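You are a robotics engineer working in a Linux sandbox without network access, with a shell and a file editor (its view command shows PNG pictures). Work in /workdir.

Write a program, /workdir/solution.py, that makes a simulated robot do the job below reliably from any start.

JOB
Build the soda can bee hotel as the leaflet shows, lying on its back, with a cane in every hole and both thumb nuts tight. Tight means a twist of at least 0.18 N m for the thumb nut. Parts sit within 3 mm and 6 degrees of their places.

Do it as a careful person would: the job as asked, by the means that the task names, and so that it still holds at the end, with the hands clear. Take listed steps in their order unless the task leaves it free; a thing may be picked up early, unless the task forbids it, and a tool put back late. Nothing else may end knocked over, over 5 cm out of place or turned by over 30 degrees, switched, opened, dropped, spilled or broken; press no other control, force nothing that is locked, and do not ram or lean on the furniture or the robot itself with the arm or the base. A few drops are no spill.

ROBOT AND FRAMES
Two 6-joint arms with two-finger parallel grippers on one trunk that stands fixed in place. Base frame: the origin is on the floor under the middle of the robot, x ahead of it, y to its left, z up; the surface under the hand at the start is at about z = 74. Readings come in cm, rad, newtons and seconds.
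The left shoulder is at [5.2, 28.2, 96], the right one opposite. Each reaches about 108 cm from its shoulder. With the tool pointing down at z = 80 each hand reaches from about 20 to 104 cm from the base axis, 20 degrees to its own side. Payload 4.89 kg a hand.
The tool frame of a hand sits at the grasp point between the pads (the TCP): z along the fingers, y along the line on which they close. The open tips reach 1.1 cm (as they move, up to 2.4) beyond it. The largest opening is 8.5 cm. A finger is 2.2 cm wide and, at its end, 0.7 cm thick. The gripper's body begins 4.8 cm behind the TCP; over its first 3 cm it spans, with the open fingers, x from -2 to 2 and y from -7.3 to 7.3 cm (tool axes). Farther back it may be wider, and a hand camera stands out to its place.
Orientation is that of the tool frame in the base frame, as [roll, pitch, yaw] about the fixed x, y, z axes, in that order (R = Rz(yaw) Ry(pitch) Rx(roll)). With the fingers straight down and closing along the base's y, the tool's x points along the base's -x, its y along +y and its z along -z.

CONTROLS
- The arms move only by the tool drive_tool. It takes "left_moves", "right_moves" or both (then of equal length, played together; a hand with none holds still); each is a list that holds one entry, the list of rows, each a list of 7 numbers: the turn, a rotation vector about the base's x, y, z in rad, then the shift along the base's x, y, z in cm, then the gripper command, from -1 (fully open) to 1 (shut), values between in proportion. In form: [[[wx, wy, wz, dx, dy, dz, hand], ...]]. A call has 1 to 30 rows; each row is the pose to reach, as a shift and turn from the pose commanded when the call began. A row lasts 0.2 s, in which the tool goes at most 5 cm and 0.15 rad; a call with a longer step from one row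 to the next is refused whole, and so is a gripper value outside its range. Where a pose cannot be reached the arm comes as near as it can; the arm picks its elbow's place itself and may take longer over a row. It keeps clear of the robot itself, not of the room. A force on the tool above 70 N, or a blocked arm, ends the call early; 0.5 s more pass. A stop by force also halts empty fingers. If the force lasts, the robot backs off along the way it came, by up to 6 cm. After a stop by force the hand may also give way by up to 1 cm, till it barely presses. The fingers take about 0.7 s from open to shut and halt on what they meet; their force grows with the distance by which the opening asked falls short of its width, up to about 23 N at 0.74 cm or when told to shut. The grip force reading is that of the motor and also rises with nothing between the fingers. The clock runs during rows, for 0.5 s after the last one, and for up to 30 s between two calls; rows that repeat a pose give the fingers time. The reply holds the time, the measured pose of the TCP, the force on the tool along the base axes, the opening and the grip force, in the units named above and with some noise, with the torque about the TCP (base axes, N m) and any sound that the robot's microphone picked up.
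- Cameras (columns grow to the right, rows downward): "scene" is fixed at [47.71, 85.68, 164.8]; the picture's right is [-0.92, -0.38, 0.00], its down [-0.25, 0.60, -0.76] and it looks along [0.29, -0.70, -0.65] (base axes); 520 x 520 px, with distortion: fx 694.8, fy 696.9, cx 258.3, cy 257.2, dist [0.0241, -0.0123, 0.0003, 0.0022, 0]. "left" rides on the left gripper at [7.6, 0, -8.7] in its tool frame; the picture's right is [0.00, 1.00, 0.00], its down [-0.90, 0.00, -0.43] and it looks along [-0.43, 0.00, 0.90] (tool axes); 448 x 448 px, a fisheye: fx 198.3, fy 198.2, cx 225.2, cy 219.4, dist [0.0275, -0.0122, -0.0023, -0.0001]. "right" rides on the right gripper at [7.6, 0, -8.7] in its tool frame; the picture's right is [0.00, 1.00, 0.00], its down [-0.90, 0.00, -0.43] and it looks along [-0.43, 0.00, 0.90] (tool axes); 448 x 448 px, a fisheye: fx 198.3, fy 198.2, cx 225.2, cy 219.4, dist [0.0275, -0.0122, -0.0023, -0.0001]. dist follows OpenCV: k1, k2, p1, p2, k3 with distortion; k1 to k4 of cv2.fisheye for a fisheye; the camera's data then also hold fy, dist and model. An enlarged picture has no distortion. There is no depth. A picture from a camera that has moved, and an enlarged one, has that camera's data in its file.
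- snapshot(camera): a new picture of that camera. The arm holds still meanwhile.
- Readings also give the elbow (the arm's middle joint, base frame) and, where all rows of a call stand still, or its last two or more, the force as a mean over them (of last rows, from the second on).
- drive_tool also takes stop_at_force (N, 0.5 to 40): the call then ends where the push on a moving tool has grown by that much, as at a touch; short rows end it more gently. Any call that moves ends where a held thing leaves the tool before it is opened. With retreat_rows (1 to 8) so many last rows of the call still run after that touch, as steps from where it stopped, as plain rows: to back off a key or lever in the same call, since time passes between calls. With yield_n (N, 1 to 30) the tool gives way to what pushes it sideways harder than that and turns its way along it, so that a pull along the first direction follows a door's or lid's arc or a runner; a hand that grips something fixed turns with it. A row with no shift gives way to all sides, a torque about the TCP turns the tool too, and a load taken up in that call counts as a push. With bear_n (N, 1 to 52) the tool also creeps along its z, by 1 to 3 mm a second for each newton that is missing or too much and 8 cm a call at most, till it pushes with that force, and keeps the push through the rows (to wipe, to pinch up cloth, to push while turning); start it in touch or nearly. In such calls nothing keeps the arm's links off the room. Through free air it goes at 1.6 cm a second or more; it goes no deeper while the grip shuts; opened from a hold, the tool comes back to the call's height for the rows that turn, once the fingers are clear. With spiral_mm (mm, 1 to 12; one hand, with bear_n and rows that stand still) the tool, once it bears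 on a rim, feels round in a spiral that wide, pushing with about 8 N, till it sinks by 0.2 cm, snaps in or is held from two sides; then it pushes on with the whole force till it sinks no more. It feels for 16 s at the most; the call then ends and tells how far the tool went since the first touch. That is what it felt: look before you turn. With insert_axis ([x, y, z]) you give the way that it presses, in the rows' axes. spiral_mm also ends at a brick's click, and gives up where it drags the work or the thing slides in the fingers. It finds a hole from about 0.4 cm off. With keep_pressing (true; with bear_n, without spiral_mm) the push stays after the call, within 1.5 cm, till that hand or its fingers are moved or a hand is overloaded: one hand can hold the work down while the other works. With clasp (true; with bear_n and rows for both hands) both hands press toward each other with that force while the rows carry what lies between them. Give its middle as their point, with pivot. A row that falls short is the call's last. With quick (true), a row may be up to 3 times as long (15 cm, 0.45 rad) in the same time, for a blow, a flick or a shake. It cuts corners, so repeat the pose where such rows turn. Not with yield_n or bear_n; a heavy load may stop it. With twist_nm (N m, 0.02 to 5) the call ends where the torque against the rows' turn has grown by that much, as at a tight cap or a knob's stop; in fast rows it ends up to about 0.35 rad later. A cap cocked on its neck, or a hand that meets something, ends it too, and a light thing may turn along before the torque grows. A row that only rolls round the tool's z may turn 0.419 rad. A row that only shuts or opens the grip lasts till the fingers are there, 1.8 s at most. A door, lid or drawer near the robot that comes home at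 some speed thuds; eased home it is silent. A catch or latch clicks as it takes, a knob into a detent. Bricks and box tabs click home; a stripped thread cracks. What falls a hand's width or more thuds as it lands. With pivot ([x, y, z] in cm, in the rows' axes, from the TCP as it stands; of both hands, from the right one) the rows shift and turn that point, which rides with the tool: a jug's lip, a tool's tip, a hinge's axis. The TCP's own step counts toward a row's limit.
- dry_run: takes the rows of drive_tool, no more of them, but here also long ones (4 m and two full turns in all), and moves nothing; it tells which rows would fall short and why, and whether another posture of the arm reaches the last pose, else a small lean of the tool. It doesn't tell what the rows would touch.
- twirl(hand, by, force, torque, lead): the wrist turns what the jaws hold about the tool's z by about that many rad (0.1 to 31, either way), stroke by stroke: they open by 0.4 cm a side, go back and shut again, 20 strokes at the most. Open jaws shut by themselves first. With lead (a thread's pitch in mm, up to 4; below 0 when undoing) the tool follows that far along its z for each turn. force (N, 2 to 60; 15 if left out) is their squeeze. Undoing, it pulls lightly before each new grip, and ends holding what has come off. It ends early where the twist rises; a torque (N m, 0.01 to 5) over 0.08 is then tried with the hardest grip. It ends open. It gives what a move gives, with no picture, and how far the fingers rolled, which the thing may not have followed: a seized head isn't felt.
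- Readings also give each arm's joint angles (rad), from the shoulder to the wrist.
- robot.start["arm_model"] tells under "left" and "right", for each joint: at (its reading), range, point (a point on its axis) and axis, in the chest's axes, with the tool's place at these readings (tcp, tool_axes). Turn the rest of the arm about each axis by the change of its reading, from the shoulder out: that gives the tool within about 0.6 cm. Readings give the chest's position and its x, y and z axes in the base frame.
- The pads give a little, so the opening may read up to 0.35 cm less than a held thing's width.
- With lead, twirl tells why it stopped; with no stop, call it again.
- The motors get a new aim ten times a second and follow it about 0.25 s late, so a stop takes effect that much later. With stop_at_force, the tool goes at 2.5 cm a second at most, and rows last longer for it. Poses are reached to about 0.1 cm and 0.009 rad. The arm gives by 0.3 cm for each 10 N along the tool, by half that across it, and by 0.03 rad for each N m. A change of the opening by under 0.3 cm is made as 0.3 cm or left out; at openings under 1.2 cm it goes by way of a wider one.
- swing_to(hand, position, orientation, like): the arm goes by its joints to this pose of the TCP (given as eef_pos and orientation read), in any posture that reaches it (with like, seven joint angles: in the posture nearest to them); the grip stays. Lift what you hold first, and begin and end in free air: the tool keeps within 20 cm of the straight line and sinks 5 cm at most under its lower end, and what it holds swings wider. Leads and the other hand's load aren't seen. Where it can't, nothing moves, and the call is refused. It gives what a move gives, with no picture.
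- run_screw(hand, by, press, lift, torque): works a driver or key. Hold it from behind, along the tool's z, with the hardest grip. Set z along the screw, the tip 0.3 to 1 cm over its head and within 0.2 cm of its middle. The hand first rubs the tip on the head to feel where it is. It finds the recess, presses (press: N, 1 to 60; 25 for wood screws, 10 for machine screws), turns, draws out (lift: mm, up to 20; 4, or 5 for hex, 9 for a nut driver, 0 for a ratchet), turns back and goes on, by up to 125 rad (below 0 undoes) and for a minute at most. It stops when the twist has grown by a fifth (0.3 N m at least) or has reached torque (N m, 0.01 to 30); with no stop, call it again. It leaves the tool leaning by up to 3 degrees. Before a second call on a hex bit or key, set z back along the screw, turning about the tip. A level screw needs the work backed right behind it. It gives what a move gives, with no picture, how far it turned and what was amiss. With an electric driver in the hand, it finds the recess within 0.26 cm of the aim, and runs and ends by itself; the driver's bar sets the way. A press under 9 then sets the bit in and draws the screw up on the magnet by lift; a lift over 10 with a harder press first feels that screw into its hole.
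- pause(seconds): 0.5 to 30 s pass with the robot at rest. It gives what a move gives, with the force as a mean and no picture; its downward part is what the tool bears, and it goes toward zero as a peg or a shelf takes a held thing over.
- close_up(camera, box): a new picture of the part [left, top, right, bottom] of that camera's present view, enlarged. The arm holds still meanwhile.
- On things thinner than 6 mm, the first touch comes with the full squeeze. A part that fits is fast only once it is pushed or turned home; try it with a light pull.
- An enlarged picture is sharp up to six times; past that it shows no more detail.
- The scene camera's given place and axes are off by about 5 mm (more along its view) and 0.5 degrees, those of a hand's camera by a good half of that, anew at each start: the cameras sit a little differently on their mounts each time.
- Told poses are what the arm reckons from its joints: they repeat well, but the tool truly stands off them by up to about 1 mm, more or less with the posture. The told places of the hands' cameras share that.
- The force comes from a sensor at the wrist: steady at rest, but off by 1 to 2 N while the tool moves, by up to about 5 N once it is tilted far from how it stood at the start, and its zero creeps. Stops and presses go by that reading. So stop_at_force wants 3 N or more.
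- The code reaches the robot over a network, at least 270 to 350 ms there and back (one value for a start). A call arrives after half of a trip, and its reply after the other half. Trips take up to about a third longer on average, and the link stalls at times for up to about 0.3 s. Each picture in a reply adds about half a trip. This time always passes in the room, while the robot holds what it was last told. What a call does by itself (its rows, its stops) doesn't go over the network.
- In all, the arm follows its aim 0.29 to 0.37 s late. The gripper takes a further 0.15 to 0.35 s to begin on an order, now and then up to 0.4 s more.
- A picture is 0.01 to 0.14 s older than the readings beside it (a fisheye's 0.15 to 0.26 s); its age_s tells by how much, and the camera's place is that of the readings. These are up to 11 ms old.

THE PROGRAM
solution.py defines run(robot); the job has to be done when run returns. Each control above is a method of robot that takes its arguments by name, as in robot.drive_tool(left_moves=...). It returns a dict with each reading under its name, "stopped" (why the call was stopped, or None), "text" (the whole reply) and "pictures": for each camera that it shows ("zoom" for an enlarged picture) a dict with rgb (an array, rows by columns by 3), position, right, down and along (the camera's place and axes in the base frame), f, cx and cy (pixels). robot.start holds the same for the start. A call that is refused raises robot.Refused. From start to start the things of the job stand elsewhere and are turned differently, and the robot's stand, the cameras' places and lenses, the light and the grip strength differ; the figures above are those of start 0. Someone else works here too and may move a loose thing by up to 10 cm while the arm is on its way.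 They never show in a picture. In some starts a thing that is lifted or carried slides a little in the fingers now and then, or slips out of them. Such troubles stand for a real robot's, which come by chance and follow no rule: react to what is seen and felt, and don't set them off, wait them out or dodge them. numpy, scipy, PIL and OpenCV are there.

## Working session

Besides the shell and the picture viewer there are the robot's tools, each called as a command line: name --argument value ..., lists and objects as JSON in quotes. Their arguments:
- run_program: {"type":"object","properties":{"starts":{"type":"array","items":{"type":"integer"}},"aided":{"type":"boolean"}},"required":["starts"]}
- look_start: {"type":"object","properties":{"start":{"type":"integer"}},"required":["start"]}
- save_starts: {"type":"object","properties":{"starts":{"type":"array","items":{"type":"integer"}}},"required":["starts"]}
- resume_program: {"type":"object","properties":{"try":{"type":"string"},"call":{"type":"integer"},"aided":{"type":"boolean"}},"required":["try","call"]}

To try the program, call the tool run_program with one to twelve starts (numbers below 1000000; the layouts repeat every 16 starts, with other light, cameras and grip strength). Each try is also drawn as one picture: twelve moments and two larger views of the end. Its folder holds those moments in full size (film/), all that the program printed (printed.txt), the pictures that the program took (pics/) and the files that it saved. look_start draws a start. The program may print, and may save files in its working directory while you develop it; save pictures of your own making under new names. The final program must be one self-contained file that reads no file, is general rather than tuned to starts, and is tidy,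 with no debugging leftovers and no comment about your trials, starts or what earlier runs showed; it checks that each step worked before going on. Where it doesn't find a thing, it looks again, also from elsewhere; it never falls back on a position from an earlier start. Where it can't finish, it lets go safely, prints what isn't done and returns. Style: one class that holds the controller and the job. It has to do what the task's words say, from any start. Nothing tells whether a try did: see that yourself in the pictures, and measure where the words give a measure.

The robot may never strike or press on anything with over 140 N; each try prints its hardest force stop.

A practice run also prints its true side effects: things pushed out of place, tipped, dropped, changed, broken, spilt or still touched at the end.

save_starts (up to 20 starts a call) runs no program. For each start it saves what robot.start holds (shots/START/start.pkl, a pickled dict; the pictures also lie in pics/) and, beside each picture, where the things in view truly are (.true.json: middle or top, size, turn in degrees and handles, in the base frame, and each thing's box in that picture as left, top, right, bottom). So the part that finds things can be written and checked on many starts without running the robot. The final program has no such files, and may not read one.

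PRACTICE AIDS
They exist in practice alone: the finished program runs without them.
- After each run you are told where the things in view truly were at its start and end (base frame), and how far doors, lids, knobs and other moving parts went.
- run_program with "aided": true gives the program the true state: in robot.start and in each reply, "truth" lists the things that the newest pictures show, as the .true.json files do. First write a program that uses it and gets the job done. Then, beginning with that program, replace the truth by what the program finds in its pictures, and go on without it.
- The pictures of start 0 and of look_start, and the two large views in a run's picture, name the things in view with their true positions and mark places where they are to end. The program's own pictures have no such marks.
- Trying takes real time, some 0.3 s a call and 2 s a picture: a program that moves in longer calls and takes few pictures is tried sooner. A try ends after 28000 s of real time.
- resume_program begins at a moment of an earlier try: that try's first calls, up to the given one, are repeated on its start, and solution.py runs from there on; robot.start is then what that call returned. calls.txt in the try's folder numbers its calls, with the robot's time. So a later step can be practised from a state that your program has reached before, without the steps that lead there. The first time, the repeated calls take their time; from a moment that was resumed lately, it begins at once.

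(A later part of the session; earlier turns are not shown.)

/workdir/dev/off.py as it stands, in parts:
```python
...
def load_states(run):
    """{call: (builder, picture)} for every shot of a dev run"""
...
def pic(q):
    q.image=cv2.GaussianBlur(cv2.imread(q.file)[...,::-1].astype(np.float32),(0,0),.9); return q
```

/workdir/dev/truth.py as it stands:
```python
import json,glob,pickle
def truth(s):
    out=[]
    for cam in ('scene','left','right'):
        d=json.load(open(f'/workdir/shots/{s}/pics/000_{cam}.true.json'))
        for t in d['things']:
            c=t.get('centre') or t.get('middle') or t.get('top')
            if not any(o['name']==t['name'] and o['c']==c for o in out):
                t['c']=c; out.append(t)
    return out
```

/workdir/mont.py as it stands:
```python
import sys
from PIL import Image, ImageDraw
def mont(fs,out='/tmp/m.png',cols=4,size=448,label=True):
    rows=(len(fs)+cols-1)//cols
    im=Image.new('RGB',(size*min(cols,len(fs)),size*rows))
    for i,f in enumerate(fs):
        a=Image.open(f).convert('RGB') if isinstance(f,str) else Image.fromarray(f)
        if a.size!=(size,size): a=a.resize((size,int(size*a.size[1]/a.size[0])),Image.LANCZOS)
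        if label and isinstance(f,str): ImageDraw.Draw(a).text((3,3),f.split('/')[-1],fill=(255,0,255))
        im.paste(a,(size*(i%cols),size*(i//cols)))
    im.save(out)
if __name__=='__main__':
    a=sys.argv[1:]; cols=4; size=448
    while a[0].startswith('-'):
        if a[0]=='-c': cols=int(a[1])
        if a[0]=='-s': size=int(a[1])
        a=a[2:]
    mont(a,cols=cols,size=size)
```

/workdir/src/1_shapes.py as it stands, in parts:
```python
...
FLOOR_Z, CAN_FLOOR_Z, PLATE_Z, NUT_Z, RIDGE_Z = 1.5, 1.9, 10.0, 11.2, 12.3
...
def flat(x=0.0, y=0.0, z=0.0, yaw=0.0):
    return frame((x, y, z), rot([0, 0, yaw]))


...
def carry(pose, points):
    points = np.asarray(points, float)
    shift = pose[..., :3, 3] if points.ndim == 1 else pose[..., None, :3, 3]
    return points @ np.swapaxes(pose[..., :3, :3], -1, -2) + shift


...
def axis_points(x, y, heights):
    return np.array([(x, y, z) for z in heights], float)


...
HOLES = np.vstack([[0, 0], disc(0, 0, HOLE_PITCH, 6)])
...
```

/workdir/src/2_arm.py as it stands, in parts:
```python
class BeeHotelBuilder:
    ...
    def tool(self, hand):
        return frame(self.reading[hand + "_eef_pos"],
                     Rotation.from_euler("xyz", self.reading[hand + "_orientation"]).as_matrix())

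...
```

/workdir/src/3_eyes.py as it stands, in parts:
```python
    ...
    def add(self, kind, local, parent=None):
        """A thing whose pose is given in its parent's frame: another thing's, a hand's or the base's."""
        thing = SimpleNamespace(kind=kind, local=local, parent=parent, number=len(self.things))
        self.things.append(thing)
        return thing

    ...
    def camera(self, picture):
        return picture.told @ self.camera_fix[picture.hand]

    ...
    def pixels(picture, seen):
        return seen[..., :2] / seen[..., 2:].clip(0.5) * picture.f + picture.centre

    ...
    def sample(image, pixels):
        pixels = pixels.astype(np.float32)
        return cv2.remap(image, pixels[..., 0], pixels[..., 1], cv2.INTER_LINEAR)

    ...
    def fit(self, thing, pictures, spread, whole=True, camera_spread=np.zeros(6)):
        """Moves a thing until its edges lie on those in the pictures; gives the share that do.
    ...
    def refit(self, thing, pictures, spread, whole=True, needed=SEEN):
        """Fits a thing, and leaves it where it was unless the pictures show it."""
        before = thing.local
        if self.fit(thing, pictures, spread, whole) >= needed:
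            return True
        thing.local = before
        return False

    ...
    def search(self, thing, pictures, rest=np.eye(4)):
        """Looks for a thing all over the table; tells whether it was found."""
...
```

View /tmp/m.png

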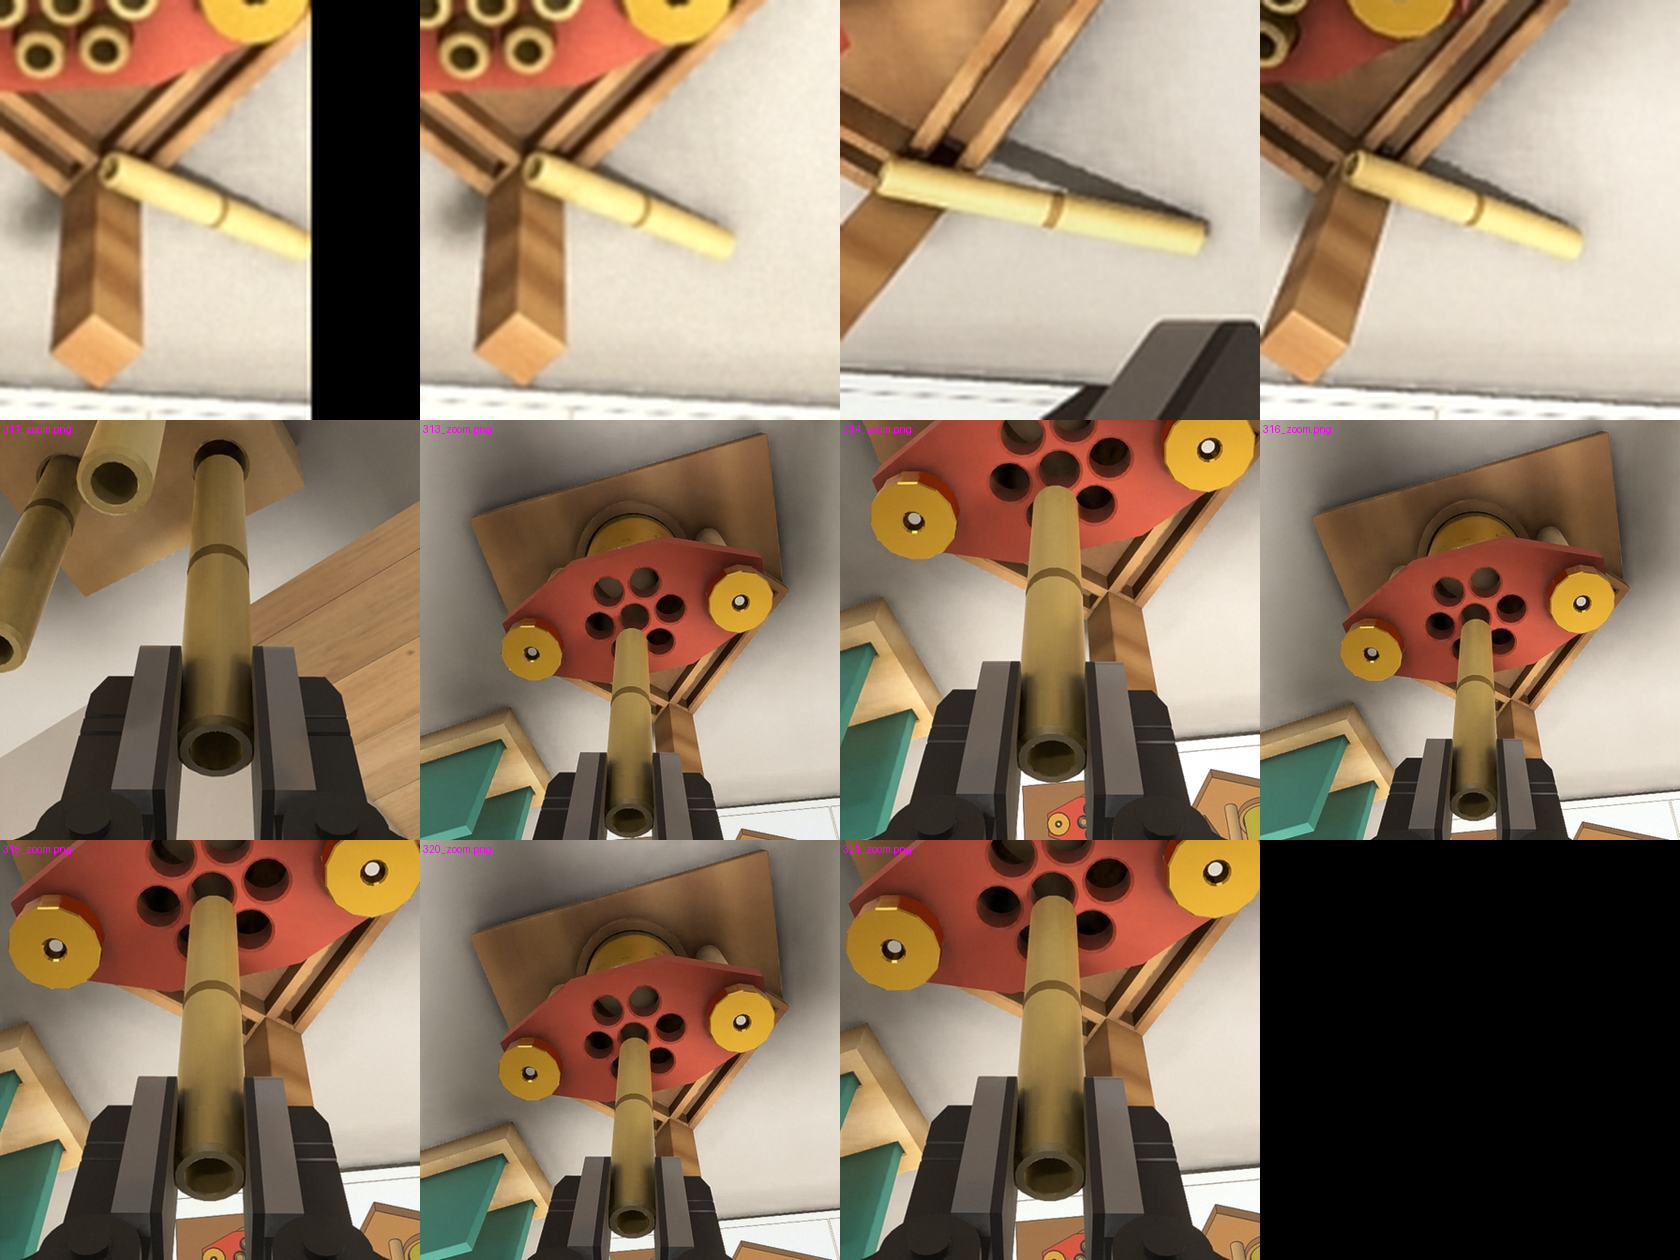

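```bash
cd /workdir; cat > /tmp/a.py <<'E'
exec(open('/workdir/dev/off.py').read())
for run in ('023_start38','023_start32','023_start41'):
    st=load_states('/workdir/runs/'+run); res={}
    for k in sorted(st):
        b,q=st[k]; t=next((t for t in b.things if t.kind=='cane' and t.parent==q.hand),None)
        if not t or len(res.get(t.number,[]))>2: continue
        pic(q); pose=q.tool@t.local; eye=(inv(pose)@b.camera(q))[:3,3]; d=eye[:2]/norm(eye[:2])*.648
        z=np.arange(1,8,.02); px=b.pixels(q,carry(inv(b.camera(q))@pose,axis_points(*d,z)))
        g=b.sample(q.image,px[None])[0][:,1]; s=g/np.convolve(np.pad(g,40,'edge'),np.ones(81)/81,'valid')
        i=s.argmin(); w=z[(s<(1+s[i])/2)&(abs(z-z[i])<.6)]
        res.setdefault(t.number,[]).append(f'{w.min():.2f}-{w.max():.2f}')
    print(run,*res.values(),sep='\n')
# empty-hole test with the final-check pictures
import re
for run in ('023_start38','023_start32','023_start41'):
    st=load_states('/workdir/runs/'+run); L=open('/workdir/runs/'+run+'/log.txt').read().splitlines(); n=0
    for i,l in enumerate(L):
        if 'misfit cane' in l and ' fit cane' in L[i-1]:
            ks=[int(x) for x in L[i-1].split(' p ')[1].split()]; b=st[ks[-1]][0]; P=[pic(st[k][1]) for k in ks]; n+=1
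            plate=[t for t in b.things if t.kind=='face plate'][0]
            b.refit(b.board,P,(.15,.15,.03,0,0,.012),False); out=[]
            for j,h in enumerate(HOLES):
                own=[t for t in b.things if t.parent is plate and norm(t.local[:2,3]-h)<.5]
                t=own[0] if own else b.add('cane',flat(*h,CAN_FLOOR_Z-PLATE_Z),plate); old=t.local
                s=b.fit(t,P,(.06,.06,.15,.015,.015,0),False); out.append(f"{'F' if own else 'e'}{s:.2f}/{t.local[2,3]-old[2,3]:+.1f}"); t.local=old
                if not own: b.things.remove(t)
            print(*out)
E
timeout 500 python3 /tmp/a.py
```

```text
/tmp/a.py:9: RuntimeWarning: invalid value encountered in divide
  g=b.sample(q.image,px[None])[0][:,1]; s=g/np.convolve(np.pad(g,40,'edge'),np.ones(81)/81,'valid')
Traceback (most recent call last):
  File "/tmp/a.py", line 11, in <module>
    res.setdefault(t.number,[]).append(f'{w.min():.2f}-{w.max():.2f}')
                                          ~~~~~^^
ValueError: zero-size array to reduction operation minimum which has no identity
```

```bash
cd /workdir; sed -i 's/g=b.sample(q.image,px\[None\])\[0\]\[:,1\];/g=b.sample(q.image,px[None])[0][:,1]+1;/' /tmp/a.py; timeout 500 python3 /tmp/a.py
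```

```text
023_start38
['4.96-5.32', '5.04-5.38', '5.06-5.40']
['5.14-5.50', '5.88-6.48', '5.04-5.40']
['4.92-5.28', '5.02-5.36', '5.04-5.38']
['5.06-5.40', '7.22-7.82', '5.02-5.38']
['5.14-5.50', '6.80-7.42', '5.02-5.38']
['5.14-5.48', '5.02-5.36', '5.02-5.38']
['5.06-5.40', '7.04-7.62', '7.20-7.38']
023_start32
['5.14-5.48', '5.04-5.36', '5.04-5.38']
['5.02-5.38', '5.04-5.38', '5.04-5.38']
['5.10-5.44', '4.50-5.10', '5.04-5.38']
['5.08-5.42', '5.38-5.98', '5.04-5.38']
['5.10-5.44', '7.92-7.98', '5.04-5.38']
['5.08-5.42', '7.70-7.98', '5.04-5.40']
['5.02-5.36', '5.04-5.38', '5.04-5.40']
023_start41
['5.12-5.46', '5.06-5.36', '5.06-5.40']
['5.08-5.42', '5.96-6.56', '5.04-5.38']
['5.00-5.34', '4.16-4.74', '5.04-5.38']
['5.02-5.38', '7.16-7.74', '5.02-5.38']
['5.02-5.36', '6.62-7.20', '5.02-5.38']
['5.08-5.44', '5.04-5.38', '5.04-5.38']
['5.08-5.44', '5.04-5.38', '5.04-5.40']Traceback (most recent call last):
  File "/tmp/a.py", line 26, in <module>
    if not own: b.things.remove(t)
                ~~~~~~~~~~~~~~~^^^
ValueError: The truth value of an array with more than one element is ambiguous. Use a.any() or a.all()
```

```bash
cd /workdir; python3 - <<'E'
s=open('/tmp/a.py').read(); s=s[:s.index('for run')]+s[s.index('import re'):]; s=s.replace('b.things.remove(t)','b.things.pop()'); open('/tmp/a.py','w').write(s)
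E
timeout 500 python3 /tmp/a.py
```

```text
F1.00/+0.0 e0.31/-0.3 e0.32/-0.2 e0.36/-0.3 e0.23/-0.2 e0.37/-0.2 e0.23/-0.2
F1.00/-0.0 F1.00/-0.0 e0.22/-0.0 e0.42/+0.3 e0.26/-0.3 e0.40/+0.3 e0.21/-0.0
F1.00/-0.0 F1.00/-0.0 F1.00/-0.0 e0.26/-0.2 e0.58/-0.2 e0.40/-0.1 e0.36/-0.2
F1.00/-0.1 F0.97/-0.1 F1.00/-0.0 F1.00/-0.1 e0.44/+0.4 e0.26/+0.0 e0.29/-0.2
F1.00/-0.1 F0.97/-0.1 F1.00/+0.0 F1.00/+0.0 F0.99/-0.0 e0.38/+0.2 e0.20/-0.2
F1.00/-0.0 F1.00/-0.1 F0.91/-0.0 F0.94/-0.1 F1.00/-0.0 F1.00/-0.0 e0.43/+0.2
F1.00/-0.0 e0.42/-0.2 e0.41/-0.2 e0.33/-0.3 e0.33/-0.3 e0.37/-0.4 e0.26/-0.3
F1.00/-0.0 F0.99/-0.0 e0.39/+0.2 e0.26/-0.3 e0.20/+0.0 e0.14/+0.2 e0.42/+0.2
F1.00/-0.0 F0.97/-0.0 F1.00/-0.0 e0.39/+0.4 e0.28/-0.1 e0.26/-0.1 e0.38/-0.0
F1.00/-0.0 F0.97/-0.1 F0.99/-0.0 F0.96/-0.0 e0.36/+0.2 e0.26/+0.0 e0.32/-0.0
F1.00/+0.0 F1.00/+0.0 F1.00/+0.0 F0.99/+0.0 F1.00/-0.0 e0.25/-0.3 e0.34/-0.0
F1.00/-0.0 F1.00/-0.0 F1.00/+0.0 F0.99/+0.0 F1.00/-0.0 F1.00/-0.0 e0.29/-0.2
F0.99/+0.0 F1.00/+0.0 F1.00/-0.0 F0.97/-0.0 F0.95/-0.1 F1.00/-0.0 F0.99/-0.0
F1.00/-0.0 e0.34/-0.3 e0.30/-0.3 e0.33/-0.2 e0.31/-0.2 e0.26/-0.3 e0.32/-0.3
F1.00/-0.1 F1.00/-0.0 e0.21/+0.2 e0.40/+0.3 e0.31/-0.2 e0.45/+0.3 e0.17/+0.0
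F0.97/-0.1 F0.97/-0.1 F1.00/-0.0 e0.35/-0.2 e0.26/-0.1 e0.24/-0.1 e0.21/-0.1
F0.98/-0.1 F1.00/-0.1 F1.00/-0.1 F1.00/-0.1 e0.38/+0.3 e0.26/+0.2 e0.23/+0.4
F0.98/-0.1 F1.00/-0.1 F0.97/-0.1 F1.00/-0.0 F1.00/-0.0 e0.32/+0.2 e0.33/-0.2
F1.00/-0.0 F0.96/-0.1 F0.94/-0.1 F0.91/-0.0 F1.00/-0.0 F1.00/-0.0 e0.38/+0.2
F1.00/+0.0 F0.97/-0.0 F0.94/-0.1 F0.94/-0.0 F0.94/-0.1 F0.99/-0.0 F1.00/-0.0
```

```bash
cd /workdir; python3 - <<'E'
import glob,re,collections,numpy as np
d=collections.defaultdict(list)
for run in sorted(glob.glob('runs/02[03]_*')):
    L=open(run+'/log.txt').read().splitlines()
    for i,l in enumerate(L):
        m=re.search(r' fit ([a-z ]+?) (held)? (\d\.\d\d) d',l)
        if m and not m[2] and i>20:
            tag='final' if i+1<len(L) and 'misfit' in L[i+1] else 'other'
            d[m[1],tag].append(float(m[3]))
for k,v in sorted(d.items()): print(k,len(v),np.sort(v)[:8],np.median(v))
E
sed -n 20,64p runs/023_start38/log.txt | cut -c1-170
```

```text
('back board', 'other') 1364 [0.65 0.7  0.7  0.71 0.72 0.72 0.72 0.72] 0.9
('can sleeve', 'final') 24 [0.7  0.74 0.75 0.75 0.77 0.77 0.79 0.79] 0.81
('can sleeve', 'other') 48 [0.69 0.76 0.77 0.79 0.79 0.8  0.81 0.81] 0.85
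('cane', 'final') 160 [0.96 0.97 0.98 0.99 0.99 0.99 0.99 0.99] 1.0
('cane', 'other') 330 [0.09 0.1  0.11 0.38 0.4  0.55 0.6  0.65] 0.91
('cane holder', 'other') 335 [0.61 0.64 0.65 0.66 0.66 0.66 0.67 0.67] 0.86
('face plate', 'final') 23 [0.79 0.84 0.89 0.9  0.91 0.91 0.91 0.92] 0.93
('face plate', 'other') 470 [0.   0.   0.   0.07 0.13 0.25 0.27 0.3 ] 0.92
('roof board', 'final') 40 [0.8  0.92 0.93 0.94 0.94 0.95 0.95 0.95] 0.98
('roof board', 'other') 84 [0.82 0.86 0.88 0.89 0.9  0.91 0.91 0.92] 0.97
('roof rack', 'other') 97 [0.73 0.74 0.74 0.74 0.77 0.79 0.8  0.81] 0.94
('thumb nut', 'final') 46 [0.84 0.84 0.85 0.85 0.86 0.86 0.86 0.87] 0.905
('thumb nut', 'other') 220 [0.   0.   0.02 0.08 0.09 0.13 0.35 0.69] 0.91
  78.9 c39    plan can sleeve left cost 0.1 lean 6
  78.9 c39    take 
  94.2 c41     fit can sleeve  0.91 d[-0.04 -0.01 -0.08] r[0.0 -0.0 -0.0] err[-0.02 0.02 -0.03] tilt0 p 40
  96.6 c43     fit can sleeve  0.84 d[-0.01 0.02 -0.12] r[0.0 -0.0 -0.0] err[-0.03 0.05 -0.07] tilt0 p 42
 100.6 c44     move l at[72.05 19.11 82.10] F[0.5 -0.1 0.3] Mz0.01 gap8.04 q6 -0.13 off[0.01 0.03 -0.00] 0.3deg 
 103.2 c45     jaws 5.5 l at[72.05 19.11 82.12] F[0.2 0.0 0.5] Mz0.02 gap5.80 q6 -0.13 f18.4
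 105.3 c47    fit can sleeve held 0.83 d[0.09 0.05 -0.03] r[-0.2 -0.6 0.0] err[-0.05 -0.08 -0.14] tilt0 p 46
 105.3 c47    fit can sleeve held 0.83 d[0.10 0.04 -0.03] r[-0.2 -0.7 0.0] err[-0.04 -0.08 -0.15] tilt0 p 46
 105.3 c47    set_in 
 109.8 c50     fit can sleeve held 0.80 d[0.09 -0.02 -0.01] r[-0.4 -0.3 0.0] err[-0.03 -0.14 -0.09] tilt0 p 48 49
 109.8 c50     fit can sleeve held 0.81 d[0.09 -0.03 -0.02] r[-0.5 -0.3 0.0] err[-0.03 -0.15 -0.10] tilt0 p 48 49
 109.8 c50     fit back board  0.93 d[0.01 -0.00 -0.01] r[-0.0 0.0 0.0] err[-0.05 -0.01 -0.04] tilt0 p 48 49
 117.1 c51     move l at[80.32 0.24 85.12] F[0.5 -0.3 0.1] Mz0.00 gap5.80 q6 -0.76 off[0.04 0.02 0.03] 0.0deg 
 117.1 c53     fit can sleeve held 0.83 d[0.08 -0.02 -0.01] r[-0.4 -0.2 -0.0] err[-0.04 -0.08 -0.08] tilt0 p 51 52
 117.1 c53     fit can sleeve held 0.83 d[0.08 -0.02 -0.02] r[-0.4 -0.2 -0.0] err[-0.04 -0.08 -0.08] tilt0 p 51 52
 117.1 c53     fit back board  0.86 d[0.01 -0.01 -0.02] r[0.0 0.0 -0.0] err[-0.04 -0.02 -0.05] tilt0 p 51 52
 120.1 c56     fit can sleeve held 0.82 d[0.08 -0.02 -0.02] r[-0.4 -0.2 -0.0] err[-0.01 -0.14 -0.19] tilt0 p 54 55
 120.1 c56     fit can sleeve held 0.82 d[0.08 -0.02 -0.02] r[-0.5 -0.2 -0.0] err[-0.01 -0.14 -0.19] tilt0 p 54 55
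 120.1 c56     fit back board  0.83 d[-0.00 0.02 -0.03] r[0.0 0.0 -0.0] err[-0.04 -0.01 -0.06] tilt0 p 54 55
 130.5 c60     move l at[80.29 0.21 83.86] F[-0.4 -0.5 -0.4] Mz0.02 gap5.80 q6 -0.76 off[-0.02 -0.02 -0.02] 0.0deg 
 132.3 c61     move l at[80.30 0.23 83.64] F[0.2 -0.7 2.4] Mz0.02 gap5.80 q6 -0.76 off[-0.01 0.00 0.11] 0.0deg 
 132.3 c62     fit can sleeve held 0.75 d[0.10 -0.05 -0.02] r[-1.0 -0.4 -0.0] err[0.06 -0.12 -0.17] tilt0 p 61
 132.3 c62     fit can sleeve held 0.79 d[0.10 -0.06 -0.03] r[-1.1 -0.4 -0.0] err[0.06 -0.13 -0.18] tilt0 p 61
 134.5 c63    jaws 6.8 l at[80.30 0.24 83.53] F[0.7 -0.3 0.1] Mz0.01 gap6.80 q6 -0.76 f0.1
 136.6 c66    fit back board  0.87 d[0.01 -0.02 -0.04] r[-0.0 0.0 -0.0] err[-0.04 -0.02 -0.07] tilt0 p 64 65
 136.6 c66    fit can sleeve  0.87 d[-0.05 0.04 -0.13] r[-0.4 -0.0 0.0] err[-0.08 -0.07 -0.12] tilt0 p 64 65
 136.6 c66    misfit can sleeve 0.37
 136.6 c66   fit_part == face plate
 136.6 c66    plan face plate right cost 1.0 lean 6
 136.6 c66    take 
 146.9 c69     fit face plate  0.99 d[0.14 -0.02 -0.05] r[-0.0 0.0 0.2] err[-0.03 0.07 -0.05] tilt0 p 68
 149.8 c71     fit face plate  0.94 d[0.01 -0.01 -0.06] r[0.0 -0.0 0.0] err[-0.02 0.06 -0.06] tilt0 p 70
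 152.9 c72     move r at[76.68 -18.13 76.20] F[-0.7 -0.1 0.1] Mz0.01 gap8.00 q6 -1.31 off[0.02 0.04 -0.02] 0.3deg 
 154.7 c73     jaws 4.8 r at[76.68 -18.12 76.21] F[-0.4 0.0 0.6] Mz0.00 gap6.00 q6 -1.30 f19.9
 156.7 c74    move r at[76.65 -18.12 79.37] F[-0.2 -0.4 -0.3] Mz-0.01 gap4.84 q6 -1.30 off[-0.03 0.00 -0.04] 0.1deg stopped in row 6 (right hand): the held thing left
 156.7 c74    !! TROUBLE fit_part the face plate has slipped out
 156.7 c74   recover 
 158.2 c75    jaws 5.8 r at[76.65 -18.12 79.38] F[-0.4 -0.5 -0.4] Mz-0.01 gap5.80 q6 -1.30 f0.0
 160.4 c76    survey 
 180.3 c89    fit back board  0.86 d[-0.08 0.05 0.05] r[0.0 0.0 0.2] err[-0.11 0.03 -0.02] tilt0 p 77 78 80
 180.3 c89    fit roof rack  0.83 d[-0.01 0.01 0.02] r[-0.0 -0.0 0.0]  p 77 78 80
 180.3 c89    fit cane holder  0.80 d[-0.02 -0.02 0.03] r[-0.0 0.0 0.0]  p 77 78 80
 180.3 c89    fit thumb nut  0.85 d[0.01 -0.00 0.01] r[0.0 0.0 -0.0] err[-0.05 0.03 0.01] tilt0 p 77 78 80
 180.3 c89    fit thumb nut  0.88 d[0.01 -0.00 0.01] r[-0.0 -0.0 -0.0] err[-0.08 0.05 -0.05] tilt0 p 77 78 80
 180.3 c89    fit face plate  0.88 d[-0.28 0.09 0.03] r[0.3 0.3 1.1] err[-0.10 0.05 -0.02] tilt0 p 77 78 80
```

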